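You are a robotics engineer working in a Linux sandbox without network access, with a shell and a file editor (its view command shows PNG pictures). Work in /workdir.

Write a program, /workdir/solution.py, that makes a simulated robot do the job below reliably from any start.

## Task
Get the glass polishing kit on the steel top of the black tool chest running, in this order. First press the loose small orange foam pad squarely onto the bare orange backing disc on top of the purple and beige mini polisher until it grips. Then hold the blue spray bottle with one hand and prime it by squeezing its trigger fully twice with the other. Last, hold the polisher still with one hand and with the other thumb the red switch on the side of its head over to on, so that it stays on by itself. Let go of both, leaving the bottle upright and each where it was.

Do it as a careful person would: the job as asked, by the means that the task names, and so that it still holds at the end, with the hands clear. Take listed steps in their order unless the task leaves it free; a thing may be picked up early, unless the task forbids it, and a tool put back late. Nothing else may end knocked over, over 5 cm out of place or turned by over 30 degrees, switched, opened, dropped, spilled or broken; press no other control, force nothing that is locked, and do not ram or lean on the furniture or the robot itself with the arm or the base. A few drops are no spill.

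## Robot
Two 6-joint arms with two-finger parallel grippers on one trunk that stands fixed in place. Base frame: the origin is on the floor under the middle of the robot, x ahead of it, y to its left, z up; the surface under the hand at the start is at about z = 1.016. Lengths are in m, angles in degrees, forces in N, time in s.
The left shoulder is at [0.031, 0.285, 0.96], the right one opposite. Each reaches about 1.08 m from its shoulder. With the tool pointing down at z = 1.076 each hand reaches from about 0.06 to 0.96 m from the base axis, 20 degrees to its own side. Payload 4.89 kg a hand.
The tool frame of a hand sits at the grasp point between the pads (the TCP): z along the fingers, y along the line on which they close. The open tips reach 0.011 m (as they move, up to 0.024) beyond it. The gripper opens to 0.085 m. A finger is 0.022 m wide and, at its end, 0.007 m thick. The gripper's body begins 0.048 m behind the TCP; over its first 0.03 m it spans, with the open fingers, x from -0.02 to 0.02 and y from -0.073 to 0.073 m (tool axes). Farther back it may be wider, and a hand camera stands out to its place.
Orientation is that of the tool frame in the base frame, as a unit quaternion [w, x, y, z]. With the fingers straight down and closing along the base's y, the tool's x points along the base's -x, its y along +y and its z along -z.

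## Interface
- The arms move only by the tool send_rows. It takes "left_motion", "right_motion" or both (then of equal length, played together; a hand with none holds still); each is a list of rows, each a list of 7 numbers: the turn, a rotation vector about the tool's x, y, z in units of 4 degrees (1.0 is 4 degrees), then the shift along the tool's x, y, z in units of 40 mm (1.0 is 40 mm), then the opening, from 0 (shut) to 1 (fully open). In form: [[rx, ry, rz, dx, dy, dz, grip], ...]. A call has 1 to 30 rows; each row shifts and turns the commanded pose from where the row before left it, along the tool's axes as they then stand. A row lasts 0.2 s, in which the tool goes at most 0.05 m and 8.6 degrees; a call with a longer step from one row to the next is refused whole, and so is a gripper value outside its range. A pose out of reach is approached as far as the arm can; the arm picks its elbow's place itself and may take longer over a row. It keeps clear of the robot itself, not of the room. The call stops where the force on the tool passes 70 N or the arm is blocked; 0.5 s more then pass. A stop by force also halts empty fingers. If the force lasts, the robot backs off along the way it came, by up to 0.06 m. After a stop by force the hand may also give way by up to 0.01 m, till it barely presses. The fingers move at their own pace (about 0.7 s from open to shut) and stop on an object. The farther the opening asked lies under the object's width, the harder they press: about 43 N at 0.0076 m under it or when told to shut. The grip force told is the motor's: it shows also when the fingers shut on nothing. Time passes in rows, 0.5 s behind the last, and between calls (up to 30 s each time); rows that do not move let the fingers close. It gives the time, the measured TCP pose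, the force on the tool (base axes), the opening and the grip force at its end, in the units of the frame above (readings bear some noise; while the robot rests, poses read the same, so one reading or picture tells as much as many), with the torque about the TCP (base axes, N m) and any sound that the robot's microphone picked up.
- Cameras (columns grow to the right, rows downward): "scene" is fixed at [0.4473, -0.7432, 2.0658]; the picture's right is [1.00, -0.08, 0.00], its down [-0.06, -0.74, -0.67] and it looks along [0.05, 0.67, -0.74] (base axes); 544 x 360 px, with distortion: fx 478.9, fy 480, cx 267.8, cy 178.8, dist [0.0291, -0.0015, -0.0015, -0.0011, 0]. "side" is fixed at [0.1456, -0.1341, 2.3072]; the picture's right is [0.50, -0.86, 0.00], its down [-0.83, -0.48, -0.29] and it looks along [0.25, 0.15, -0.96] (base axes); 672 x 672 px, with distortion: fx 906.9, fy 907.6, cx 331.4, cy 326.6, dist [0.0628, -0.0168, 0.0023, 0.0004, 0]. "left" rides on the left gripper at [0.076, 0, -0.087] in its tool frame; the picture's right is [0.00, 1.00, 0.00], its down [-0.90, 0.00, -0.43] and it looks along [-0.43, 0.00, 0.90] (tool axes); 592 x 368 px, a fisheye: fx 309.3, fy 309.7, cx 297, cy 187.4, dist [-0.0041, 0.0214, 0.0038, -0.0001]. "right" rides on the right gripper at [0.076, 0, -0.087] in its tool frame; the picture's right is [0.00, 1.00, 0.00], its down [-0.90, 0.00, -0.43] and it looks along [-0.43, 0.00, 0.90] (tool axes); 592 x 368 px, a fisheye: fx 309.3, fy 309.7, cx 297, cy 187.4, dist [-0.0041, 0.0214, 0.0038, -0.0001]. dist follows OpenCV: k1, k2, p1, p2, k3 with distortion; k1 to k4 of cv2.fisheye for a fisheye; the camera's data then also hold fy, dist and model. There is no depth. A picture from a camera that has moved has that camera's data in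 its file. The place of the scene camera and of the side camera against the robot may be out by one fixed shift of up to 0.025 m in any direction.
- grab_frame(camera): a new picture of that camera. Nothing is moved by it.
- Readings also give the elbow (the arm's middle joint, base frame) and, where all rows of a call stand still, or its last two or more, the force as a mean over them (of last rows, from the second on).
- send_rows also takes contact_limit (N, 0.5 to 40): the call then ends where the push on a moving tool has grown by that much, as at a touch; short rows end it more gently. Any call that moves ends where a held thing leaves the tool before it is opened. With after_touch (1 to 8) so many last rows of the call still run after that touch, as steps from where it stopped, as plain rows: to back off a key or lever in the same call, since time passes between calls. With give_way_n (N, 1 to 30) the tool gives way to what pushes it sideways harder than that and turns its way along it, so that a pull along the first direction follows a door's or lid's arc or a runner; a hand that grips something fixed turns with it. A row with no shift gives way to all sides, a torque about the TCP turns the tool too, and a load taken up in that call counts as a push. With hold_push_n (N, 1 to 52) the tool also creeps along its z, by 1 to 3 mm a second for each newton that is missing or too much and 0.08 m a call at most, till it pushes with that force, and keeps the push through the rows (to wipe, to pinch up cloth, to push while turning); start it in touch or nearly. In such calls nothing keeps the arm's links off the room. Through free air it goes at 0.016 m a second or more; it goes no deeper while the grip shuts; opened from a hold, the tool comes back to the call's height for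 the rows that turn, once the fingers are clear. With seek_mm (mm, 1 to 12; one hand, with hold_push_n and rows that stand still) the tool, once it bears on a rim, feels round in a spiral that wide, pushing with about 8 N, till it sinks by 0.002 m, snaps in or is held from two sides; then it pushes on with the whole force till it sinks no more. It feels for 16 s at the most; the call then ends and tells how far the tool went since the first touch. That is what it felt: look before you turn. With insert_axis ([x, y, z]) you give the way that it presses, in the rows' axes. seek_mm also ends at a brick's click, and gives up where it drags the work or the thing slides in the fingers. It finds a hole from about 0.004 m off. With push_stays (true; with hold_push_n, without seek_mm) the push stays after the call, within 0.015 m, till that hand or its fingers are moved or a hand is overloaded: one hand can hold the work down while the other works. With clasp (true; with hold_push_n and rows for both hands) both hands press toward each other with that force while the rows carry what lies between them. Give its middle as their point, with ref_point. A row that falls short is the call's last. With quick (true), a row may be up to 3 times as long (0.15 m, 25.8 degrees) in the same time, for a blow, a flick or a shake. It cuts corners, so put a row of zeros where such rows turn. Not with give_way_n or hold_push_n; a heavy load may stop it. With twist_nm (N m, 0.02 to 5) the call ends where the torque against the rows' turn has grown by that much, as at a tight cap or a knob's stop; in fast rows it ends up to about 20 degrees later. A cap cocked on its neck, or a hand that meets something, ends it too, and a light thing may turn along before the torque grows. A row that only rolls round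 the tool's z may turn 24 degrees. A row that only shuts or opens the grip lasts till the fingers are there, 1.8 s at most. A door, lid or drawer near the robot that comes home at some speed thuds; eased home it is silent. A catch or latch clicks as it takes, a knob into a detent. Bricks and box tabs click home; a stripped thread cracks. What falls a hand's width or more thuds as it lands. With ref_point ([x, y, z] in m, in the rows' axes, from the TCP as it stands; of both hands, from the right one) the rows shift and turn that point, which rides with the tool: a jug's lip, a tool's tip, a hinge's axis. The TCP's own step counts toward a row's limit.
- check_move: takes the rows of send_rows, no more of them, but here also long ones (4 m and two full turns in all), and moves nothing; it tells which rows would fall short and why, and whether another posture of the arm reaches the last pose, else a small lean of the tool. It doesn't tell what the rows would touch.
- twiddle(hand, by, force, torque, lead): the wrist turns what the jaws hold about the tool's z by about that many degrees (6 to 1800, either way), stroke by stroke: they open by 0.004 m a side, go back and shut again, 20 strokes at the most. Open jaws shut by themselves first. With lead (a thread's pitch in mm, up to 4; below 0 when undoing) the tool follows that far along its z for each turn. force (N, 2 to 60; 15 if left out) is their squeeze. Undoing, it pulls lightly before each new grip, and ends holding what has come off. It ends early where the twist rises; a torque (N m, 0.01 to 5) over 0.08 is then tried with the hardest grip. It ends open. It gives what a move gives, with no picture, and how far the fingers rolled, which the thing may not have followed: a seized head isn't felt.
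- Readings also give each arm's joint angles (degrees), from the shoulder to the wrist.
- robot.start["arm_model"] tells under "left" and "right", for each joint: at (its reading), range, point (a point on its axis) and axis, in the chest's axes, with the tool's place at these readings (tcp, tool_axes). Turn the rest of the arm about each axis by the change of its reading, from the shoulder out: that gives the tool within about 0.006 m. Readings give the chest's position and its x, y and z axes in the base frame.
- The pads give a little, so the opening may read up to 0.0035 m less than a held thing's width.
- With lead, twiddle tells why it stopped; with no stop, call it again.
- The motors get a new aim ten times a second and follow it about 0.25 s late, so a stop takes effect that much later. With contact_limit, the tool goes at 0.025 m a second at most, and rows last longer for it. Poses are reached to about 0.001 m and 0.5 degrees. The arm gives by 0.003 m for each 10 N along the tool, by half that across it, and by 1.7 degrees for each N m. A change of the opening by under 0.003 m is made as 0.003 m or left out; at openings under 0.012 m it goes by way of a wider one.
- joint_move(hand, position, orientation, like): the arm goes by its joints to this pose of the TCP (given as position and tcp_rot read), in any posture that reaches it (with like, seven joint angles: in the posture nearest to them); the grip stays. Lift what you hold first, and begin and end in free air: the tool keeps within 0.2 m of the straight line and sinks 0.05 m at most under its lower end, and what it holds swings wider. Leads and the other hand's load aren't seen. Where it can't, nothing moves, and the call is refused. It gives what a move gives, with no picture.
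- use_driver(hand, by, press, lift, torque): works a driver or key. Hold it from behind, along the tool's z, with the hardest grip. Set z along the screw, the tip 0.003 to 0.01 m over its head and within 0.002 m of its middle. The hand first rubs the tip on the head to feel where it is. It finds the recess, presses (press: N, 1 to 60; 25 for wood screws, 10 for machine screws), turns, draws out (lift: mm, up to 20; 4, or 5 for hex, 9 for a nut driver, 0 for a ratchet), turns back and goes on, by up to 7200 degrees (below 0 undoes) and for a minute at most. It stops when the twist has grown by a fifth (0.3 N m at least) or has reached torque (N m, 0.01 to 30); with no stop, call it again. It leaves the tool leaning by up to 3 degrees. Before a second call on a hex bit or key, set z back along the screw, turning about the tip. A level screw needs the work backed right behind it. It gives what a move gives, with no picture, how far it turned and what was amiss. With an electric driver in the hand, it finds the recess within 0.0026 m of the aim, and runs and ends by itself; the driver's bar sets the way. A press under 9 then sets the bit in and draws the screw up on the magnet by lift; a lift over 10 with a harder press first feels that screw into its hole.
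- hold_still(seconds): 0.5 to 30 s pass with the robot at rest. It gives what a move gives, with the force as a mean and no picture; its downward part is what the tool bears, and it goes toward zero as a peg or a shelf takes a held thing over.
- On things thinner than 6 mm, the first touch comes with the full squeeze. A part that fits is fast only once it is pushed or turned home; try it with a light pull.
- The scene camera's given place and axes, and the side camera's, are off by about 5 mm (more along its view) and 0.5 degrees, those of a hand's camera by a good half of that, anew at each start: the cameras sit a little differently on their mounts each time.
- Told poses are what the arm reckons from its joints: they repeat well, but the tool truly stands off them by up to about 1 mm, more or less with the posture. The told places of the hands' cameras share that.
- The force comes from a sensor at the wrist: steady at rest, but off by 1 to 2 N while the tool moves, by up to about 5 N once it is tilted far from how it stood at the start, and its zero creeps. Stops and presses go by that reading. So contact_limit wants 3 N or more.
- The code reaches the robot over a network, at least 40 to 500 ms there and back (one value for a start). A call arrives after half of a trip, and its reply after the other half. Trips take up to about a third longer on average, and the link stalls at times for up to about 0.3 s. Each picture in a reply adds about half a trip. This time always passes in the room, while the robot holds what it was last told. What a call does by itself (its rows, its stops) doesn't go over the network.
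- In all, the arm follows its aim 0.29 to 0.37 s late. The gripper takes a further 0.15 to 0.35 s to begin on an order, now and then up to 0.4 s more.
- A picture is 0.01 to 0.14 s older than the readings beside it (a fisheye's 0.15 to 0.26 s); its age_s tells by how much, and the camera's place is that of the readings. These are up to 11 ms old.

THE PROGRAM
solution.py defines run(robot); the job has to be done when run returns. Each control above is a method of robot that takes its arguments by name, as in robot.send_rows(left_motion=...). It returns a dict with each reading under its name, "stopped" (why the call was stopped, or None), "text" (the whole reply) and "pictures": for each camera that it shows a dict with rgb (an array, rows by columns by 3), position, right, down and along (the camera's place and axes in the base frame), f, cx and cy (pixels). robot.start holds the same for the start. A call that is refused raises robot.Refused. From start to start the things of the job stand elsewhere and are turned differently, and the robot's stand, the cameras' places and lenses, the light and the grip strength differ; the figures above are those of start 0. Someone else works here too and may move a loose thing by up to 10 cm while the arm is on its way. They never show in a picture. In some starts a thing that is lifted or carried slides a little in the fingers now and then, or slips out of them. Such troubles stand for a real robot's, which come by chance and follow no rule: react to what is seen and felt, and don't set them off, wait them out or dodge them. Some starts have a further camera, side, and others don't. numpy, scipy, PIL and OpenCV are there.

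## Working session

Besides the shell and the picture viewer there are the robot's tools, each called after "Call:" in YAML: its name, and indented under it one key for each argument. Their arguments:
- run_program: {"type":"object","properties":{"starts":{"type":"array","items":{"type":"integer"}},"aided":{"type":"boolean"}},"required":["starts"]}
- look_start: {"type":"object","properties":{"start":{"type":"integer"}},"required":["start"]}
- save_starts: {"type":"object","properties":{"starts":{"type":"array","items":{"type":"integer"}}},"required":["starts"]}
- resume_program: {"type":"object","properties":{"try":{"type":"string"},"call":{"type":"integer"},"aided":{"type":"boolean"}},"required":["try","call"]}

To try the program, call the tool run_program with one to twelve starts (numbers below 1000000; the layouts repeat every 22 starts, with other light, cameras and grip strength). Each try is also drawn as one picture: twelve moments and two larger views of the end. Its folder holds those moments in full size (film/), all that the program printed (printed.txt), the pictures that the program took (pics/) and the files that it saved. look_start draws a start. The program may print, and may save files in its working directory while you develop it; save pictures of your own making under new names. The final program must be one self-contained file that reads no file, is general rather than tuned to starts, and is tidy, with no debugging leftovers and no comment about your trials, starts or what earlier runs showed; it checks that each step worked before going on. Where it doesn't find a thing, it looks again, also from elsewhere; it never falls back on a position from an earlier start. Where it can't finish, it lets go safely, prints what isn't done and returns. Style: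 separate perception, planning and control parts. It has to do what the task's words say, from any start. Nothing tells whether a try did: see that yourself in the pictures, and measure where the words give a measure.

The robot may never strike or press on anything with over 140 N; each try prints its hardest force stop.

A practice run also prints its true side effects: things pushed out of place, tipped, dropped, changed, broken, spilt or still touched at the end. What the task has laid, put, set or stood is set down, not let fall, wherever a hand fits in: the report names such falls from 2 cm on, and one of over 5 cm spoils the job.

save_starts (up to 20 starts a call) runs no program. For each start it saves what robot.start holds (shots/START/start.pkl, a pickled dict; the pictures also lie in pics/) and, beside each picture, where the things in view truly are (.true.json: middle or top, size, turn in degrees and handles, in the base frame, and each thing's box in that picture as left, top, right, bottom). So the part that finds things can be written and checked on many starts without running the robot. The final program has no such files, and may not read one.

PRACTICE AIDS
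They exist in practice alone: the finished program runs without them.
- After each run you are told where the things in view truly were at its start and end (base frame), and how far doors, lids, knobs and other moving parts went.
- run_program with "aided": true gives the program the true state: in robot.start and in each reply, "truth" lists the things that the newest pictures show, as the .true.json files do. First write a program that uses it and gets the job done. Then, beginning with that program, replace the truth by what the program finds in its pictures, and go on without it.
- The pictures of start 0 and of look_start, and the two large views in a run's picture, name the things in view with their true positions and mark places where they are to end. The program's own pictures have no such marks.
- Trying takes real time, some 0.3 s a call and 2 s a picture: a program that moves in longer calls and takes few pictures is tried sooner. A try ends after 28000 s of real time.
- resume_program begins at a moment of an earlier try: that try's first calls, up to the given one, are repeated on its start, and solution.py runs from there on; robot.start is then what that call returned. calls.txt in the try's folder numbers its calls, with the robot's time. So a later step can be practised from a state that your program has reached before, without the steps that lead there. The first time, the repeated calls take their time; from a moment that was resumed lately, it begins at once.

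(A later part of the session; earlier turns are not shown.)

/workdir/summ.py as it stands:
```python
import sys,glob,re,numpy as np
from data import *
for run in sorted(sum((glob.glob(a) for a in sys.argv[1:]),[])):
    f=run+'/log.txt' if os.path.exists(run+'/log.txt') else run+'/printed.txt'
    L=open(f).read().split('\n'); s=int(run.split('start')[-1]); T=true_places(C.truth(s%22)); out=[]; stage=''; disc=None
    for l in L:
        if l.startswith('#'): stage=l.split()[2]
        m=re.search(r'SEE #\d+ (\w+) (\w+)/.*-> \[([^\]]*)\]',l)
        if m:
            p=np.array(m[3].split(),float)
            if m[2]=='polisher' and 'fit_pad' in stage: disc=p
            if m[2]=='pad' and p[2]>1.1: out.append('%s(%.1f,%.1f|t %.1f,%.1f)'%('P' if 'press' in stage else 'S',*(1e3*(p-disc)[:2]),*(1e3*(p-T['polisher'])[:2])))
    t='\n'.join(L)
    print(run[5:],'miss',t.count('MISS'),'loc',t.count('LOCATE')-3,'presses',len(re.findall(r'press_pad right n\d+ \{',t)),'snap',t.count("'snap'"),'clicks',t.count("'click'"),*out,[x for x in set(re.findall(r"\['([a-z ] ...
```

Call:
run_program:
  starts: [22002,22003,22005,22006,22001,22004,22009,22013,22014,22017,22018,22019]

```text
start 22002: the program ran to its end; ended at 175 s after 85 calls; force stops 0; side effects: none; picture: runs/018_start22002/film.png
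truly, at the start (base frame, m): mini polisher backing plate middle [0.65, -0.02, 1.108], turned to 0.0 degrees (shut 0.0, open 360.0); glass cleaner spray bottle middle [0.552, 0.28, 1.128], turned 105.0 degrees; spray trigger middle [0.561, 0.246, 1.192], turned to -0.0 degrees (shut 0.0, open 18.0); mini polisher middle [0.65, 0.08, 1.058], turned -90.0 degrees; mini polisher switch middle [0.609, -0.02, 1.046], turned to -7.0 degrees (shut -7.0, open 7.0); chest key middle [0.52, -0.209, 1.02], turned -90.0 degrees; pack charge button middle [0.638, 0.201, 1.12], slid to -0.0 (shut 0.0, open 0.003); battery pack two middle [0.65, 0.171, 1.088], turned -90.0 degrees; chest lock knob middle [0.429, 0.015, 0.947], turned to 0.0 degrees (shut 0.0, open 90.0); mini polisher speed dial middle [0.65, 0.241, 1.038], turned to 0.0 degrees (shut 0.0, open 135.0); small cutting pad middle [0.81, -0.15, 1.027], turned -90.0 degrees
truly, at the end (base frame, m): mini polisher backing plate middle [0.651, -0.02, 1.108], turned to 9944.9 degrees (shut 0.0, open 360.0); glass cleaner spray bottle middle [0.552, 0.279, 1.128], turned 105.0 degrees; spray trigger middle [0.561, 0.246, 1.192], turned to -0.0 degrees (shut 0.0, open 18.0); mini polisher middle [0.651, 0.081, 1.058], turned -90.0 degrees; mini polisher switch middle [0.61, -0.02, 1.046], turned to 7.0 degrees (shut -7.0, open 7.0); chest key middle [0.52, -0.209, 1.02], turned -90.0 degrees; pack charge button middle [0.638, 0.201, 1.12], slid to -0.0 (shut 0.0, open 0.003); battery pack two middle [0.651, 0.171, 1.088], turned -90.0 degrees; small cutting pad middle [0.651, -0.02, 1.125], turned 135.0 degrees
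truly, parts that move: mini polisher backing plate turns from 0 (shut) to 360 (open) degrees: 0 at the start, 0 to 9944.9 on the way, 9944.9 at the end; spray trigger turns from 0 (shut) to 18 (open) degrees: -0 at the start, -0 to 18 on the way, -0 at the end; mini polisher switch turns from -7 (shut) to 7 (open) degrees: -7 at the start, -7 to 7 on the way, 7 at the end; pack charge button slides from 0 (shut) to 3 (open) mm: -0 at the start, -0 to -0 on the way, -0 at the end; chest lock knob turns from 0 (shut) to 90 (open) degrees: 0 at the start, 0 to 0 on the way, 0 at the end; mini polisher speed dial turns from 0 (shut) to 135 (open) degrees: 0 at the start, 0 to 0 on the way, 0 at the end; tablet power key slides from 0 (shut) to 3 (open) mm: -0 at the start, -0 to -0 on the way, -0 at the end; wide top chest drawer slides from 0 (shut) to 464 (open) mm: 0 at the start, 0 to 0 on the way, 0 at the end
Done: finding the kit
Done: fitting the pad
Done: priming the bottle
Done: switching the polisher on

start 22003: the program ran to its end; ended at 150 s after 83 calls; force stops 0; side effects: none; picture: runs/018_start22003/film.png
truly, at the start (base frame, m): mini polisher backing plate middle [0.65, -0.12, 1.108], turned to 0.0 degrees (shut 0.0, open 360.0); glass cleaner spray bottle middle [0.505, 0.156, 1.128], turned 50.0 degrees; spray trigger middle [0.483, 0.13, 1.192], turned to -0.0 degrees (shut 0.0, open 18.0); mini polisher middle [0.65, -0.019, 1.058], turned -90.0 degrees; mini polisher switch middle [0.609, -0.12, 1.046], turned to -7.0 degrees (shut -7.0, open 7.0); pack charge button middle [0.638, 0.101, 1.12], slid to -0.0 (shut 0.0, open 0.003); chest key middle [0.52, -0.308, 1.02], turned -90.0 degrees; battery pack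 two middle [0.65, 0.071, 1.088], turned -90.0 degrees; chest lock knob middle [0.429, -0.085, 0.947], turned to 0.0 degrees (shut 0.0, open 90.0); mini polisher speed dial middle [0.65, 0.141, 1.038], turned to 0.0 degrees (shut 0.0, open 135.0)
truly, at the end (base frame, m): mini polisher backing plate middle [0.648, -0.12, 1.108], turned to 10356.9 degrees (shut 0.0, open 360.0); glass cleaner spray bottle middle [0.503, 0.153, 1.128], turned 48.0 degrees; spray trigger middle [0.48, 0.128, 1.192], turned to -0.0 degrees (shut 0.0, open 18.0); mini polisher middle [0.648, -0.02, 1.058], turned -90.0 degrees; mini polisher switch middle [0.607, -0.121, 1.046], turned to 7.0 degrees (shut -7.0, open 7.0); chest key middle [0.52, -0.308, 1.02], turned -90.0 degrees; small cutting pad middle [0.648, -0.12, 1.125], turned -173.0 degrees; pack charge button middle [0.636, 0.101, 1.12], slid to -0.0 (shut 0.0, open 0.003); chest lock knob middle [0.429, -0.085, 0.947], turned to 0.0 degrees (shut 0.0, open 90.0); mini polisher speed dial middle [0.648, 0.141, 1.038], turned to 0.0 degrees (shut 0.0, open 135.0)
truly, parts that move: mini polisher backing plate turns from 0 (shut) to 360 (open) degrees: 0 at the start, 0 to 10356.9 on the way, 10356.9 at the end; spray trigger turns from 0 (shut) to 18 (open) degrees: -0 at the start, -0 to 18 on the way, -0 at the end; mini polisher switch turns from -7 (shut) to 7 (open) degrees: -7 at the start, -7 to 7 on the way, 7 at the end; pack charge button slides from 0 (shut) to 3 (open) mm: -0 at the start, -0 to -0 on the way, -0 at the end; chest lock knob turns from 0 (shut) to 90 (open) degrees: 0 at the start, 0 to 0 on the way, 0 at the end; mini polisher speed dial turns from 0 (shut) to 135 (open) degrees: 0 at the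 start, 0 to 0 on the way, 0 at the end; tablet power key slides from 0 (shut) to 3 (open) mm: -0 at the start, -0 to -0 on the way, -0 at the end; wide top chest drawer slides from 0 (shut) to 464 (open) mm: 0 at the start, 0 to 0 on the way, 0 at the end
Done: finding the kit
Done: fitting the pad
Done: priming the bottle
Done: switching the polisher on

start 22005: the program ran to its end; ended at 151 s after 86 calls; force stops 0; side effects: none; picture: runs/018_start22005/film.png
truly, at the start (base frame, m): mini polisher backing plate middle [0.6, -0.07, 1.108], turned to 0.0 degrees (shut 0.0, open 360.0); glass cleaner spray bottle middle [0.469, 0.202, 1.128], turned 47.0 degrees; spray trigger middle [0.446, 0.177, 1.192], turned to -0.0 degrees (shut 0.0, open 18.0); mini polisher middle [0.6, 0.03, 1.058], turned -90.0 degrees; mini polisher switch middle [0.559, -0.07, 1.046], turned to -7.0 degrees (shut -7.0, open 7.0); pack charge button middle [0.588, 0.151, 1.12], slid to -0.0 (shut 0.0, open 0.003); battery pack two middle [0.6, 0.121, 1.088], turned -90.0 degrees; chest key middle [0.47, -0.259, 1.02], turned -90.0 degrees; mini polisher speed dial middle [0.6, 0.191, 1.038], turned to 0.0 degrees (shut 0.0, open 135.0); chest lock knob middle [0.379, -0.035, 0.947], turned to 0.0 degrees (shut 0.0, open 90.0); small cutting pad middle [0.76, -0.2, 1.027], turned -90.0 degrees
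truly, at the end (base frame, m): mini polisher backing plate middle [0.599, -0.07, 1.108], turned to 9575.0 degrees (shut 0.0, open 360.0); glass cleaner spray bottle middle [0.469, 0.203, 1.128], turned 48.0 degrees; spray trigger middle [0.446, 0.177, 1.192], turned to -0.0 degrees (shut 0.0, open 18.0); mini polisher middle [0.599, 0.03, 1.058], turned -90.0 degrees; mini polisher switch middle [0.558, -0.07, 1.046], turned to 7.0 degrees (shut -7.0, open 7.0); chest key middle [0.47, -0.259, 1.02], turned -90.0 degrees; pack charge button middle [0.588, 0.151, 1.12], slid to -0.0 (shut 0.0, open 0.003); small cutting pad middle [0.599, -0.07, 1.125], turned 125.0 degrees; battery pack two middle [0.6, 0.121, 1.088], turned -90.0 degrees; mini polisher speed dial middle [0.6, 0.191, 1.038], turned to 0.0 degrees (shut 0.0, open 135.0); chest lock knob middle [0.379, -0.035, 0.947], turned to 0.0 degrees (shut 0.0, open 90.0)
truly, parts that move: mini polisher backing plate turns from 0 (shut) to 360 (open) degrees: 0 at the start, 0 to 9575 on the way, 9575 at the end; spray trigger turns from 0 (shut) to 18 (open) degrees: -0 at the start, -0 to 18 on the way, -0 at the end; mini polisher switch turns from -7 (shut) to 7 (open) degrees: -7 at the start, -7 to 7 on the way, 7 at the end; pack charge button slides from 0 (shut) to 3 (open) mm: -0 at the start, -0 to -0 on the way, -0 at the end; mini polisher speed dial turns from 0 (shut) to 135 (open) degrees: 0 at the start, 0 to 0 on the way, 0 at the end; chest lock knob turns from 0 (shut) to 90 (open) degrees: 0 at the start, 0 to 0 on the way, 0 at the end; tablet power key slides from 0 (shut) to 3 (open) mm: -0 at the start, -0 to -0 on the way, -0 at the end; wide top chest drawer slides from 0 (shut) to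 464 (open) mm: 0 at the start, 0 to 0 on the way, 0 at the end
Done: finding the kit
Done: fitting the pad
Done: priming the bottle
Done: switching the polisher on

start 22006: the program ran to its end; ended at 153 s after 86 calls; force stops 0; side effects: none; picture: runs/018_start22006/film.png
truly, at the start (base frame, m): mini polisher backing plate middle [0.7, -0.02, 1.108], turned to 0.0 degrees (shut 0.0, open 360.0); glass cleaner spray bottle middle [0.593, 0.212, 1.128], turned 65.0 degrees; spray trigger middle [0.578, 0.181, 1.192], turned to -0.0 degrees (shut 0.0, open 18.0); mini polisher middle [0.7, 0.08, 1.058], turned -90.0 degrees; mini polisher switch middle [0.659, -0.02, 1.046], turned to -7.0 degrees (shut -7.0, open 7.0); chest key middle [0.57, -0.209, 1.02], turned -90.0 degrees; chest lock knob middle [0.479, 0.015, 0.947], turned to 0.0 degrees (shut 0.0, open 90.0); pack charge button middle [0.688, 0.201, 1.12], slid to -0.0 (shut 0.0, open 0.003); battery pack two middle [0.7, 0.171, 1.088], turned -90.0 degrees; mini polisher speed dial middle [0.7, 0.241, 1.038], turned to 0.0 degrees (shut 0.0, open 135.0)
truly, at the end (base frame, m): mini polisher backing plate middle [0.7, -0.019, 1.108], turned to 9337.3 degrees (shut 0.0, open 360.0); glass cleaner spray bottle middle [0.592, 0.211, 1.128], turned 65.0 degrees; spray trigger middle [0.578, 0.18, 1.192], turned to -0.0 degrees (shut 0.0, open 18.0); mini polisher middle [0.7, 0.082, 1.058], turned -90.0 degrees; mini polisher switch middle [0.659, -0.019, 1.046], turned to 7.0 degrees (shut -7.0, open 7.0); chest key middle [0.57, -0.209, 1.02], turned -90.0 degrees; pack charge button middle [0.687, 0.202, 1.12], slid to -0.0 (shut 0.0, open 0.003); battery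 pack two middle [0.699, 0.172, 1.088], turned -90.0 degrees
truly, parts that move: mini polisher backing plate turns from 0 (shut) to 360 (open) degrees: 0 at the start, 0 to 9337.3 on the way, 9337.3 at the end; spray trigger turns from 0 (shut) to 18 (open) degrees: -0 at the start, -0 to 18 on the way, -0 at the end; mini polisher switch turns from -7 (shut) to 7 (open) degrees: -7 at the start, -7 to 7 on the way, 7 at the end; chest lock knob turns from 0 (shut) to 90 (open) degrees: 0 at the start, 0 to 0 on the way, 0 at the end; pack charge button slides from 0 (shut) to 3 (open) mm: -0 at the start, -0 to -0 on the way, -0 at the end; mini polisher speed dial turns from 0 (shut) to 135 (open) degrees: 0 at the start, 0 to 0 on the way, 0 at the end; tablet power key slides from 0 (shut) to 3 (open) mm: -0 at the start, -0 to -0 on the way, -0 at the end; wide top chest drawer slides from 0 (shut) to 464 (open) mm: 0 at the start, 0 to 0 on the way, 0 at the end
Done: finding the kit
Done: fitting the pad
Done: priming the bottle
Done: switching the polisher on

start 22001: the program ran to its end; ended at 163 s after 84 calls; force stops 0; side effects: none; picture: runs/018_start22001/film.png
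truly, at the start (base frame, m): mini polisher backing plate middle [0.7, -0.07, 1.108], turned to 0.0 degrees (shut 0.0, open 360.0); glass cleaner spray bottle middle [0.735, 0.36, 1.128], turned 92.0 degrees; spray trigger middle [0.737, 0.326, 1.192], turned to -0.0 degrees (shut 0.0, open 18.0); mini polisher middle [0.7, 0.03, 1.058], turned -90.0 degrees; mini polisher switch middle [0.659, -0.07, 1.046], turned to -7.0 degrees (shut -7.0, open 7.0); chest key middle [0.57, -0.259, 1.02], turned -90.0 degrees; pack charge button middle [0.688, 0.151, 1.12], slid to -0.0 (shut 0.0, open 0.003); chest lock knob middle [0.479, -0.035, 0.947], turned to 0.0 degrees (shut 0.0, open 90.0); battery pack two middle [0.7, 0.121, 1.088], turned -90.0 degrees; mini polisher speed dial middle [0.7, 0.191, 1.038], turned to 0.0 degrees (shut 0.0, open 135.0)
truly, at the end (base frame, m): mini polisher backing plate middle [0.702, -0.07, 1.108], turned to 9495.9 degrees (shut 0.0, open 360.0); glass cleaner spray bottle middle [0.736, 0.36, 1.128], turned 92.0 degrees; spray trigger middle [0.737, 0.325, 1.192], turned to -0.0 degrees (shut 0.0, open 18.0); mini polisher middle [0.701, 0.03, 1.058], turned -90.0 degrees; mini polisher switch middle [0.661, -0.071, 1.046], turned to 7.0 degrees (shut -7.0, open 7.0); chest key middle [0.57, -0.259, 1.02], turned -90.0 degrees; pack charge button middle [0.688, 0.151, 1.12], slid to -0.0 (shut 0.0, open 0.003); small cutting pad middle [0.702, -0.07, 1.125], turned 46.0 degrees; chest lock knob middle [0.479, -0.035, 0.947], turned to 0.0 degrees (shut 0.0, open 90.0)
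truly, parts that move: mini polisher backing plate turns from 0 (shut) to 360 (open) degrees: 0 at the start, 0 to 9495.9 on the way, 9495.9 at the end; spray trigger turns from 0 (shut) to 18 (open) degrees: -0 at the start, -0 to 18 on the way, -0 at the end; mini polisher switch turns from -7 (shut) to 7 (open) degrees: -7 at the start, -7 to 7 on the way, 7 at the end; pack charge button slides from 0 (shut) to 3 (open) mm: -0 at the start, -0 to -0 on the way, -0 at the end; chest lock knob turns from 0 (shut) to 90 (open) degrees: 0 at the start, 0 to 0 on the way, 0 at the end; mini polisher speed dial turns from 0 (shut) to 135 (open) degrees: 0 at the start, 0 to 0 on the way, 0 at the end; tablet power key slides from 0 (shut) to 3 (open) mm: -0 at the start, -0 to -0 on the way, -0 at the end; wide top chest drawer slides from 0 (shut) to 464 (open) mm: 0 at the start, 0 to 0 on the way, 0 at the end
Done: finding the kit
Done: fitting the pad
Done: priming the bottle
Done: switching the polisher on

start 22004: the program ran to its end; ended at 171 s after 84 calls; force stops 0; side effects: none; picture: runs/018_start22004/film.png
truly, at the start (base frame, m): mini polisher backing plate middle [0.6, -0.07, 1.108], turned to 0.0 degrees (shut 0.0, open 360.0); glass cleaner spray bottle middle [0.432, 0.165, 1.128], turned 107.0 degrees; spray trigger middle [0.442, 0.132, 1.192], turned to -0.0 degrees (shut 0.0, open 18.0); mini polisher middle [0.6, 0.031, 1.058], turned -90.0 degrees; mini polisher switch middle [0.559, -0.07, 1.046], turned to -7.0 degrees (shut -7.0, open 7.0); pack charge button middle [0.588, 0.151, 1.12], slid to -0.0 (shut 0.0, open 0.003); battery pack two middle [0.6, 0.121, 1.088], turned -90.0 degrees; mini polisher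 speed dial middle [0.6, 0.191, 1.038], turned to 0.0 degrees (shut 0.0, open 135.0); chest lock knob middle [0.379, -0.035, 0.947], turned to 0.0 degrees (shut 0.0, open 90.0); chest key middle [0.47, -0.258, 1.02], turned -90.0 degrees
truly, at the end (base frame, m): mini polisher backing plate middle [0.6, -0.07, 1.108], turned to 10346.3 degrees (shut 0.0, open 360.0); glass cleaner spray bottle middle [0.433, 0.162, 1.128], turned 105.0 degrees; spray trigger middle [0.441, 0.129, 1.192], turned to -0.0 degrees (shut 0.0, open 18.0); mini polisher middle [0.6, 0.031, 1.058], turned -90.0 degrees; mini polisher switch middle [0.559, -0.07, 1.046], turned to 7.0 degrees (shut -7.0, open 7.0); chest key middle [0.47, -0.258, 1.02], turned -90.0 degrees; pack charge button middle [0.588, 0.151, 1.12], slid to -0.0 (shut 0.0, open 0.003); small cutting pad middle [0.6, -0.07, 1.125], turned 176.0 degrees; battery pack two middle [0.6, 0.121, 1.088], turned -90.0 degrees; mini polisher speed dial middle [0.6, 0.191, 1.038], turned to 0.0 degrees (shut 0.0, open 135.0); chest lock knob middle [0.379, -0.035, 0.947], turned to 0.0 degrees (shut 0.0, open 90.0)
truly, parts that move: mini polisher backing plate turns from 0 (shut) to 360 (open) degrees: 0 at the start, 0 to 10346.3 on the way, 10346.3 at the end; spray trigger turns from 0 (shut) to 18 (open) degrees: -0 at the start, -0 to 18 on the way, -0 at the end; mini polisher switch turns from -7 (shut) to 7 (open) degrees: -7 at the start, -7 to 7 on the way, 7 at the end; pack charge button slides from 0 (shut) to 3 (open) mm: -0 at the start, -0 to -0 on the way, -0 at the end; mini polisher speed dial turns from 0 (shut) to 135 (open) degrees: 0 at the start, 0 to 0 on the way, 0 at the end; chest lock knob turns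 from 0 (shut) to 90 (open) degrees: 0 at the start, 0 to 0 on the way, 0 at the end; tablet power key slides from 0 (shut) to 3 (open) mm: -0 at the start, -0 to -0 on the way, -0 at the end; wide top chest drawer slides from 0 (shut) to 464 (open) mm: 0 at the start, 0 to 0 on the way, 0 at the end
Done: finding the kit
Done: fitting the pad
Done: priming the bottle
Done: switching the polisher on

start 22009: the program ran to its end; ended at 155 s after 84 calls; force stops 0; side effects: none; picture: runs/018_start22009/film.png
truly, at the start (base frame, m): mini polisher backing plate middle [0.65, -0.07, 1.108], turned to 0.0 degrees (shut 0.0, open 360.0); glass cleaner spray bottle middle [0.611, 0.355, 1.128], turned 89.0 degrees; spray trigger middle [0.61, 0.321, 1.192], turned to -0.0 degrees (shut 0.0, open 18.0); mini polisher middle [0.65, 0.03, 1.058], turned -90.0 degrees; mini polisher switch middle [0.609, -0.07, 1.046], turned to -7.0 degrees (shut -7.0, open 7.0); pack charge button middle [0.638, 0.151, 1.12], slid to -0.0 (shut 0.0, open 0.003); battery pack two middle [0.65, 0.121, 1.088], turned -90.0 degrees; mini polisher speed dial middle [0.65, 0.191, 1.038], turned to 0.0 degrees (shut 0.0, open 135.0); chest key middle [0.52, -0.259, 1.02], turned -90.0 degrees; chest lock knob middle [0.429, -0.035, 0.947], turned to 0.0 degrees (shut 0.0, open 90.0)
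truly, at the end (base frame, m): mini polisher backing plate middle [0.649, -0.07, 1.108], turned to 9157.8 degrees (shut 0.0, open 360.0); glass cleaner spray bottle middle [0.611, 0.355, 1.128], turned 88.0 degrees; spray trigger middle [0.61, 0.321, 1.192], turned to -0.0 degrees (shut 0.0, open 18.0); mini polisher middle [0.649, 0.03, 1.058], turned -90.0 degrees; mini polisher switch middle [0.608, -0.071, 1.046], turned to 7.0 degrees (shut -7.0, open 7.0); chest key middle [0.52, -0.259, 1.02], turned -90.0 degrees; pack charge button middle [0.637, 0.151, 1.12], slid to -0.0 (shut 0.0, open 0.003); small cutting pad middle [0.649, -0.07, 1.125], turned 68.0 degrees; battery pack two middle [0.649, 0.121, 1.088], turned -90.0 degrees; mini polisher speed dial middle [0.648, 0.191, 1.038], turned to 0.0 degrees (shut 0.0, open 135.0); chest lock knob middle [0.429, -0.035, 0.947], turned to 0.0 degrees (shut 0.0, open 90.0)
truly, parts that move: mini polisher backing plate turns from 0 (shut) to 360 (open) degrees: 0 at the start, 0 to 9157.8 on the way, 9157.8 at the end; spray trigger turns from 0 (shut) to 18 (open) degrees: -0 at the start, -0 to 18 on the way, -0 at the end; mini polisher switch turns from -7 (shut) to 7 (open) degrees: -7 at the start, -7 to 7 on the way, 7 at the end; pack charge button slides from 0 (shut) to 3 (open) mm: -0 at the start, -0 to -0 on the way, -0 at the end; mini polisher speed dial turns from 0 (shut) to 135 (open) degrees: 0 at the start, 0 to 0 on the way, 0 at the end; chest lock knob turns from 0 (shut) to 90 (open) degrees: 0 at the start, 0 to 0 on the way, 0 at the end; tablet power key slides from 0 (shut) to 3 (open) mm: -0 at the start, -0 to -0 on the way, -0 at the end; wide top chest drawer slides from 0 (shut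) to 464 (open) mm: 0 at the start, 0 to 0 on the way, 0 at the end
Done: finding the kit
Done: fitting the pad
Done: priming the bottle
Done: switching the polisher on

start 22013: the program ran to its end; ended at 180 s after 85 calls; force stops 0; side effects: none; picture: runs/018_start22013/film.png
truly, at the start (base frame, m): mini polisher backing plate middle [0.7, -0.07, 1.108], turned to 0.0 degrees (shut 0.0, open 360.0); glass cleaner spray bottle middle [0.601, 0.128, 1.128], turned 102.0 degrees; spray trigger middle [0.608, 0.094, 1.192], turned to -0.0 degrees (shut 0.0, open 18.0); mini polisher middle [0.7, 0.03, 1.058], turned -90.0 degrees; mini polisher switch middle [0.659, -0.07, 1.046], turned to -7.0 degrees (shut -7.0, open 7.0); pack charge button middle [0.688, 0.151, 1.12], slid to -0.0 (shut 0.0, open 0.003); chest lock knob middle [0.479, -0.035, 0.947], turned to 0.0 degrees (shut 0.0, open 90.0); battery pack two middle [0.7, 0.121, 1.088], turned -90.0 degrees; chest key middle [0.57, -0.259, 1.02], turned -90.0 degrees; mini polisher speed dial middle [0.7, 0.191, 1.038], turned to 0.0 degrees (shut 0.0, open 135.0)
truly, at the end (base frame, m): mini polisher backing plate middle [0.7, -0.07, 1.108], turned to 10536.7 degrees (shut 0.0, open 360.0); glass cleaner spray bottle middle [0.602, 0.124, 1.128], turned 99.0 degrees; spray trigger middle [0.607, 0.09, 1.192], turned to -0.0 degrees (shut 0.0, open 18.0); mini polisher middle [0.7, 0.03, 1.058], turned -90.0 degrees; mini polisher switch middle [0.659, -0.07, 1.046], turned to 7.0 degrees (shut -7.0, open 7.0); chest key middle [0.57, -0.259, 1.02], turned -90.0 degrees; pack charge button middle [0.688, 0.151, 1.12], slid to -0.0 (shut 0.0, open 0.003); small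 cutting pad middle [0.7, -0.07, 1.125], turned 7.0 degrees
truly, parts that move: mini polisher backing plate turns from 0 (shut) to 360 (open) degrees: 0 at the start, 0 to 10536.7 on the way, 10536.7 at the end; spray trigger turns from 0 (shut) to 18 (open) degrees: -0 at the start, -0 to 18 on the way, -0 at the end; mini polisher switch turns from -7 (shut) to 7 (open) degrees: -7 at the start, -7 to 7 on the way, 7 at the end; pack charge button slides from 0 (shut) to 3 (open) mm: -0 at the start, -0 to -0 on the way, -0 at the end; chest lock knob turns from 0 (shut) to 90 (open) degrees: 0 at the start, 0 to 0 on the way, 0 at the end; mini polisher speed dial turns from 0 (shut) to 135 (open) degrees: 0 at the start, 0 to 0 on the way, 0 at the end; tablet power key slides from 0 (shut) to 3 (open) mm: -0 at the start, -0 to -0 on the way, -0 at the end; wide top chest drawer slides from 0 (shut) to 464 (open) mm: 0 at the start, 0 to 0 on the way, 0 at the end
Done: finding the kit
Done: fitting the pad
Done: priming the bottle
Done: switching the polisher on

start 22014: the program ran to its end; ended at 191 s after 112 calls; force stops 0; side effects: none; picture: runs/018_start22014/film.png
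truly, at the start (base frame, m): mini polisher backing plate middle [0.7, -0.07, 1.108], turned to 0.0 degrees (shut 0.0, open 360.0); glass cleaner spray bottle middle [0.608, 0.129, 1.128], turned 100.0 degrees; spray trigger middle [0.614, 0.095, 1.192], turned to -0.0 degrees (shut 0.0, open 18.0); mini polisher middle [0.7, 0.03, 1.058], turned -90.0 degrees; mini polisher switch middle [0.659, -0.07, 1.046], turned to -7.0 degrees (shut -7.0, open 7.0); chest key middle [0.57, -0.259, 1.02], turned -90.0 degrees; chest lock knob middle [0.479, -0.035, 0.947], turned to 0.0 degrees (shut 0.0, open 90.0); pack charge button middle [0.688, 0.151, 1.12], slid to -0.0 (shut 0.0, open 0.003); battery pack two middle [0.7, 0.121, 1.088], turned -90.0 degrees; mini polisher speed dial middle [0.7, 0.191, 1.038], turned to 0.0 degrees (shut 0.0, open 135.0)
truly, at the end (base frame, m): mini polisher backing plate middle [0.697, -0.07, 1.108], turned to 9421.9 degrees (shut 0.0, open 360.0); glass cleaner spray bottle middle [0.608, 0.13, 1.128], turned 100.0 degrees; spray trigger middle [0.614, 0.096, 1.192], turned to -0.0 degrees (shut 0.0, open 18.0); mini polisher middle [0.698, 0.03, 1.058], turned -90.0 degrees; mini polisher switch middle [0.656, -0.07, 1.046], turned to 7.0 degrees (shut -7.0, open 7.0); chest key middle [0.57, -0.259, 1.02], turned -90.0 degrees; pack charge button middle [0.686, 0.151, 1.12], slid to -0.0 (shut 0.0, open 0.003); small cutting pad middle [0.697, -0.07, 1.125], turned -27.0 degrees; chest lock knob middle [0.479, -0.035, 0.947], turned to 0.0 degrees (shut 0.0, open 90.0)
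truly, parts that move: mini polisher backing plate turns from 0 (shut) to 360 (open) degrees: 0 at the start, 0 to 9421.9 on the way, 9421.9 at the end; spray trigger turns from 0 (shut) to 18 (open) degrees: -0 at the start, -0 to 18 on the way, -0 at the end; mini polisher switch turns from -7 (shut) to 7 (open) degrees: -7 at the start, -7 to 7 on the way, 7 at the end; chest lock knob turns from 0 (shut) to 90 (open) degrees: 0 at the start, 0 to 0 on the way, 0 at the end; pack charge button slides from 0 (shut) to 3 (open) mm: -0 at the start, -0 to -0 on the way, -0 at the end; mini polisher speed dial turns from 0 (shut) to 135 (open) degrees: 0 at the start, 0 to 0 on the way, 0 at the end; tablet power key slides from 0 (shut) to 3 (open) mm: -0 at the start, -0 to -0 on the way, -0 at the end; wide top chest drawer slides from 0 (shut) to 464 (open) mm: 0 at the start, 0 to 0 on the way, 0 at the end
Done: finding the kit
Done: fitting the pad
Done: priming the bottle
Done: switching the polisher on

start 22017: the program ran to its end; ended at 157 s after 83 calls; force stops 0; side effects: none; picture: runs/018_start22017/film.png
truly, at the start (base frame, m): mini polisher backing plate middle [0.65, -0.07, 1.108], turned to 0.0 degrees (shut 0.0, open 360.0); glass cleaner spray bottle middle [0.587, 0.269, 1.128], turned 78.0 degrees; spray trigger middle [0.58, 0.235, 1.192], turned to -0.0 degrees (shut 0.0, open 18.0); mini polisher middle [0.65, 0.031, 1.058], turned -90.0 degrees; mini polisher switch middle [0.609, -0.07, 1.046], turned to -7.0 degrees (shut -7.0, open 7.0); pack charge button middle [0.638, 0.151, 1.12], slid to -0.0 (shut 0.0, open 0.003); battery pack two middle [0.65, 0.121, 1.088], turned -90.0 degrees; chest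 key middle [0.52, -0.258, 1.02], turned -90.0 degrees; chest lock knob middle [0.429, -0.035, 0.947], turned to 0.0 degrees (shut 0.0, open 90.0); mini polisher speed dial middle [0.65, 0.191, 1.038], turned to 0.0 degrees (shut 0.0, open 135.0)
truly, at the end (base frame, m): mini polisher backing plate middle [0.652, -0.07, 1.108], turned to 9263.4 degrees (shut 0.0, open 360.0); glass cleaner spray bottle middle [0.588, 0.267, 1.128], turned 77.0 degrees; spray trigger middle [0.58, 0.234, 1.192], turned to -0.0 degrees (shut 0.0, open 18.0); mini polisher middle [0.652, 0.03, 1.058], turned -90.0 degrees; mini polisher switch middle [0.611, -0.071, 1.046], turned to 7.0 degrees (shut -7.0, open 7.0); chest key middle [0.52, -0.258, 1.02], turned -90.0 degrees; pack charge button middle [0.64, 0.151, 1.12], slid to -0.0 (shut 0.0, open 0.003); small cutting pad middle [0.652, -0.07, 1.125], turned 173.0 degrees; battery pack two middle [0.652, 0.121, 1.088], turned -90.0 degrees; mini polisher speed dial middle [0.652, 0.191, 1.038], turned to 0.0 degrees (shut 0.0, open 135.0); chest lock knob middle [0.429, -0.035, 0.947], turned to 0.0 degrees (shut 0.0, open 90.0)
truly, parts that move: mini polisher backing plate turns from 0 (shut) to 360 (open) degrees: 0 at the start, 0 to 9263.4 on the way, 9263.4 at the end; spray trigger turns from 0 (shut) to 18 (open) degrees: -0 at the start, -0 to 18 on the way, -0 at the end; mini polisher switch turns from -7 (shut) to 7 (open) degrees: -7 at the start, -7 to 7 on the way, 7 at the end; pack charge button slides from 0 (shut) to 3 (open) mm: -0 at the start, -0 to -0 on the way, -0 at the end; chest lock knob turns from 0 (shut) to 90 (open) degrees: 0 at the start, 0 to 0 on the way, 0 at the end; mini polisher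 speed dial turns from 0 (shut) to 135 (open) degrees: 0 at the start, 0 to 0 on the way, 0 at the end; tablet power key slides from 0 (shut) to 3 (open) mm: -0 at the start, -0 to -0 on the way, -0 at the end; wide top chest drawer slides from 0 (shut) to 464 (open) mm: 0 at the start, 0 to 0 on the way, 0 at the end
Done: finding the kit
Done: fitting the pad
Done: priming the bottle
Done: switching the polisher on

start 22018: the program ran to its end; ended at 181 s after 110 calls; force stops 0; side effects: none; picture: runs/018_start22018/film.png
truly, at the start (base frame, m): mini polisher backing plate middle [0.7, -0.07, 1.108], turned to 0.0 degrees (shut 0.0, open 360.0); glass cleaner spray bottle middle [0.651, 0.283, 1.128], turned 99.0 degrees; spray trigger middle [0.657, 0.249, 1.192], turned to -0.0 degrees (shut 0.0, open 18.0); mini polisher middle [0.7, 0.031, 1.058], turned -90.0 degrees; mini polisher switch middle [0.659, -0.07, 1.046], turned to -7.0 degrees (shut -7.0, open 7.0); pack charge button middle [0.688, 0.151, 1.12], slid to -0.0 (shut 0.0, open 0.003); battery pack two middle [0.7, 0.121, 1.088], turned -90.0 degrees; mini polisher speed dial middle [0.7, 0.191, 1.038], turned to 0.0 degrees (shut 0.0, open 135.0); chest lock knob middle [0.479, -0.035, 0.947], turned to 0.0 degrees (shut 0.0, open 90.0); chest key middle [0.57, -0.258, 1.02], turned -90.0 degrees
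truly, at the end (base frame, m): mini polisher backing plate middle [0.702, -0.07, 1.108], turned to 9506.4 degrees (shut 0.0, open 360.0); glass cleaner spray bottle middle [0.652, 0.281, 1.128], turned 99.0 degrees; spray trigger middle [0.657, 0.247, 1.192], turned to -0.0 degrees (shut 0.0, open 18.0); mini polisher middle [0.701, 0.03, 1.058], turned -90.0 degrees; mini polisher switch middle [0.661, -0.07, 1.046], turned to 7.0 degrees (shut -7.0, open 7.0); chest key middle [0.57, -0.258, 1.02], turned -90.0 degrees; pack charge button middle [0.689, 0.151, 1.12], slid to -0.0 (shut 0.0, open 0.003); small cutting pad middle [0.702, -0.07, 1.125], turned 69.0 degrees; chest lock knob middle [0.479, -0.035, 0.947], turned to 0.0 degrees (shut 0.0, open 90.0)
truly, parts that move: mini polisher backing plate turns from 0 (shut) to 360 (open) degrees: 0 at the start, 0 to 9506.4 on the way, 9506.4 at the end; spray trigger turns from 0 (shut) to 18 (open) degrees: -0 at the start, -0 to 18 on the way, -0 at the end; mini polisher switch turns from -7 (shut) to 7 (open) degrees: -7 at the start, -7 to 7 on the way, 7 at the end; pack charge button slides from 0 (shut) to 3 (open) mm: -0 at the start, -0 to -0 on the way, -0 at the end; mini polisher speed dial turns from 0 (shut) to 135 (open) degrees: 0 at the start, 0 to 0 on the way, 0 at the end; chest lock knob turns from 0 (shut) to 90 (open) degrees: 0 at the start, 0 to 0 on the way, 0 at the end; tablet power key slides from 0 (shut) to 3 (open) mm: -0 at the start, -0 to -0 on the way, -0 at the end; wide top chest drawer slides from 0 (shut) to 464 (open) mm: 0 at the start, 0 to 0 on the way, 0 at the end
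Done: finding the kit
Done: fitting the pad
Done: priming the bottle
Done: switching the polisher on

start 22019: the program ran to its end; ended at 150 s after 81 calls; force stops 0; side effects: none; picture: runs/018_start22019/film.png
truly, at the start (base frame, m): mini polisher backing plate middle [0.65, -0.07, 1.108], turned to 0.0 degrees (shut 0.0, open 360.0); glass cleaner spray bottle middle [0.515, 0.262, 1.128], turned 82.0 degrees; spray trigger middle [0.51, 0.227, 1.192], turned to -0.0 degrees (shut 0.0, open 18.0); mini polisher middle [0.65, 0.031, 1.058], turned -90.0 degrees; mini polisher switch middle [0.609, -0.07, 1.046], turned to -7.0 degrees (shut -7.0, open 7.0); pack charge button middle [0.638, 0.151, 1.12], slid to -0.0 (shut 0.0, open 0.003); chest key middle [0.52, -0.258, 1.02], turned -90.0 degrees; battery pack two middle [0.65, 0.121, 1.088], turned -90.0 degrees; chest lock knob middle [0.429, -0.035, 0.947], turned to 0.0 degrees (shut 0.0, open 90.0); mini polisher speed dial middle [0.65, 0.191, 1.038], turned to 0.0 degrees (shut 0.0, open 135.0)
truly, at the end (base frame, m): mini polisher backing plate middle [0.652, -0.07, 1.108], turned to 9596.2 degrees (shut 0.0, open 360.0); glass cleaner spray bottle middle [0.515, 0.26, 1.128], turned 81.0 degrees; spray trigger middle [0.509, 0.226, 1.192], turned to -0.0 degrees (shut 0.0, open 18.0); mini polisher middle [0.652, 0.031, 1.058], turned -90.0 degrees; mini polisher switch middle [0.611, -0.07, 1.046], turned to 7.0 degrees (shut -7.0, open 7.0); chest key middle [0.52, -0.258, 1.02], turned -90.0 degrees; pack charge button middle [0.641, 0.151, 1.12], slid to -0.0 (shut 0.0, open 0.003); small cutting pad middle [0.652, -0.07, 1.125], turned 146.0 degrees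; battery pack two middle [0.653, 0.121, 1.088], turned -90.0 degrees; chest lock knob middle [0.429, -0.035, 0.947], turned to 0.0 degrees (shut 0.0, open 90.0)
truly, parts that move: mini polisher backing plate turns from 0 (shut) to 360 (open) degrees: 0 at the start, 0 to 9596.2 on the way, 9596.2 at the end; spray trigger turns from 0 (shut) to 18 (open) degrees: -0 at the start, -0 to 18 on the way, -0 at the end; mini polisher switch turns from -7 (shut) to 7 (open) degrees: -7 at the start, -7 to 7 on the way, 7 at the end; pack charge button slides from 0 (shut) to 3 (open) mm: -0 at the start, -0 to -0 on the way, -0 at the end; chest lock knob turns from 0 (shut) to 90 (open) degrees: 0 at the start, 0 to 0 on the way, 0 at the end; mini polisher speed dial turns from 0 (shut) to 135 (open) degrees: 0 at the start, 0 to 0 on the way, 0 at the end; tablet power key slides from 0 (shut) to 3 (open) mm: -0 at the start, -0 to -0 on the way, -0 at the end; wide top chest drawer slides from 0 (shut) to 464 (open) mm: 0 at the start, 0 to 0 on the way, 0 at the end
Done: finding the kit
Done: fitting the pad
Done: priming the bottle
Done: switching the polisher on
```

```bash
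cd /workdir; python3 summ.py 'runs/018_*'; python3 t_sw.py 'runs/018_*'; for r in runs/018_*; do echo "== $r $(grep -E 'take_pad right n1 ' $r/log.txt | sed 's/.*f\[/f[/' | cut -c1-40 | tr '\n' ';') $(grep INHAND $r/log.txt | tr -d '\n')"; grep -E "blocked|short|MISS|refus|left the tool" $r/log.txt | cut -c1-220; done
```

```text
018_start22001 miss 0 loc 0 presses 1 snap 1 clicks 3 S(0.1,-0.4|t 1.6,-3.5) P(-0.4,-0.3|t 1.1,-3.4) 
018_start22002 miss 0 loc 0 presses 1 snap 1 clicks 3 S(1.3,-1.0|t 2.8,-1.7) P(0.1,-0.4|t 1.6,-1.1) 
018_start22003 miss 0 loc 0 presses 1 snap 1 clicks 3 S(0.2,-0.6|t -1.6,-1.4) P(-0.1,-0.2|t -1.9,-1.0) 
018_start22004 miss 0 loc 0 presses 1 snap 1 clicks 3 S(0.1,0.0|t -1.5,0.3) P(-0.5,-0.1|t -2.1,0.2) 
018_start22005 miss 0 loc 0 presses 1 snap 1 clicks 3 S(-0.5,0.3|t -0.2,1.6) P(-0.7,0.2|t -0.4,1.5) 
018_start22006 miss 0 loc 0 presses 1 snap 1 clicks 3 S(0.2,0.2|t 1.1,0.8) P(-0.1,0.2|t 0.8,0.8) 
018_start22009 miss 0 loc 0 presses 1 snap 1 clicks 3 S(-0.7,-0.2|t -0.2,1.6) P(-1.0,-0.2|t -0.5,1.6) 
018_start22013 miss 0 loc 0 presses 1 snap 1 clicks 3 S(-0.2,-0.1|t 0.3,0.8) P(-0.6,0.0|t -0.1,0.9) 
018_start22014 miss 1 loc 2 presses 1 snap 1 clicks 3 S(0.0,0.0|t -1.9,-0.3) P(-0.4,0.1|t -2.3,-0.2) 
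018_start22017 miss 0 loc 0 presses 1 snap 1 clicks 3 S(-0.2,-0.1|t 0.3,-0.7) P(-0.4,-0.1|t 0.1,-0.7) 
018_start22018 miss 1 loc 2 presses 1 snap 1 clicks 3 S(0.2,0.1|t 0.3,2.0) P(-0.1,0.0|t 0.0,1.9) 
018_start22019 miss 0 loc 0 presses 1 snap 1 clicks 3 S(0.2,0.1|t 1.8,-1.5) P(-0.4,0.0|t 1.2,-1.6) 
018_start22001 right skew 15 dip 55 corners y 1.4 -12.1 z 31.1  depth -39.4 n3 Fy 0.2 Fx 1.5 True
018_start22002 left skew 0 dip 55 corners y -4.2 -18.2 z 31.4  depth -41.2 n3 Fy 0.4 Fx 1.2 True
018_start22003 left skew 0 dip 48 corners y -4.2 -18.2 z 30.3  depth -45.6 n2 Fy 0.3 Fx 0.1 True
018_start22004 right skew 15 dip 55 corners y 3.8 -9.7 z 30.7  depth -42.0 n4 Fy 0.5 Fx 1.8 True
018_start22005 left skew 8 dip 48 corners y 2.5 -11.3 z 30.9  depth -43.3 n2 Fy 0.0 Fx 0.7 True
018_start22006 right skew 15 dip 55 corners y 2.8 -10.7 z 30.6  depth -40.8 n2 Fy 0.0 Fx 1.8 True
018_start22009 right skew 15 dip 55 corners y 4.5 -9.1 z 30.3  depth -42.6 n3 Fy 0.7 Fx 1.6 True
018_start22013 left skew -0 dip 48 corners y -3.6 -17.6 z 31.0  depth -42.2 n4 Fy 2.9 Fx 3.9 True
018_start22014 left skew 0 dip 48 corners y -3.8 -17.8 z 32.5  depth -44.5 n5 Fy 3.8 Fx 3.5 True
018_start22017 left skew 0 dip 55 corners y -4.2 -18.2 z 29.7  depth -40.3 n4 Fy 0.3 Fx 1.0 True
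018_start22018 left skew 0 dip 48 corners y -1.3 -15.3 z 29.2  depth -41.1 n5 Fy 1.0 Fx 0.8 True
018_start22019 left skew -1 dip 55 corners y -2.5 -16.5 z 31.8  depth -41.1 n3 Fy 0.7 Fx 0.6 True
== runs/018_start22001 f[-1.  -1.2  7.6] w0.0544 g13.0  ;    INHAND [-0.  -2.8  0. ]
== runs/018_start22002 f[-1.5  0.1  8. ] w0.0531 g10.7  ;    INHAND [-0.  -0.4  0. ]
== runs/018_start22003 f[-0.9 -0.3  7.8] w0.0552 g12.4  ;    INHAND [-0.  -0.4  0. ]
== runs/018_start22004 f[-1.5 -0.1  7.5] w0.0543 g12.3  ;    INHAND [0.  0.6 0. ]
== runs/018_start22005 f[0.3 1.6 6.7] w0.0532 g12.5  ;    INHAND [0.  1.4 0. ]
== runs/018_start22006 f[-2.9  0.1  5.7] w0.0544 g11.7  ;    INHAND [0.  0.9 0. ]
== runs/018_start22009 f[-0.7 -0.3  7.1] w0.0536 g13.4  ;    INHAND [0.  1.4 0. ]
== runs/018_start22013 f[0.5 0.3 7.6] w0.0549 g12.1  ;    INHAND [0.  1.2 0. ]
== runs/018_start22014 f[-1.2  0.5  5.8] w0.0544 g12.1  ;f[-1.5  1.1  8.2] w0.0544 g12.5  ;    INHAND [-0.  -0.1  0. ]
#21 t31.7 fit_pad>set_pad>lay_pad>carry>go right n7  p[ 0.8557 -0.2006  1.1541] f[ 0.   0.5 -0.1] w0.0500 g0.1 stopped in row 7 (right hand): the held thing left the tool; the commanded pose is now the measured one 
   MISS #26 right pad expected [ 0.6946 -0.0738  1.1114 89.7311]
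== runs/018_start22017 f[ 0.5 -0.1  7.6] w0.0537 g13.0  ;    INHAND [-0.  -1.5  0. ]
== runs/018_start22018 f[-0.6  0.   7.4] w0.0548 g12.0  ;f[-0.2 -0.3  2.6] w0.0540 g10.5  ;    INHAND [0.  1.6 0. ]
#16 t25.8 fit_pad>set_pad>lay_pad>carry>go right n7  p[ 0.8583 -0.1981  1.1549] f[ 0.1  0.  -0.1] w0.0504 g0.1 stopped in row 7 (right hand): the held thing left the tool; the commanded pose is now the measured one 
   MISS #21 right pad expected [ 0.7021 -0.0691  1.1128 90.0197]
== runs/018_start22019 f[-0.5 -0.5  9.6] w0.0533 g13.8  ;    INHAND [-0.  -1.2  0. ]
```

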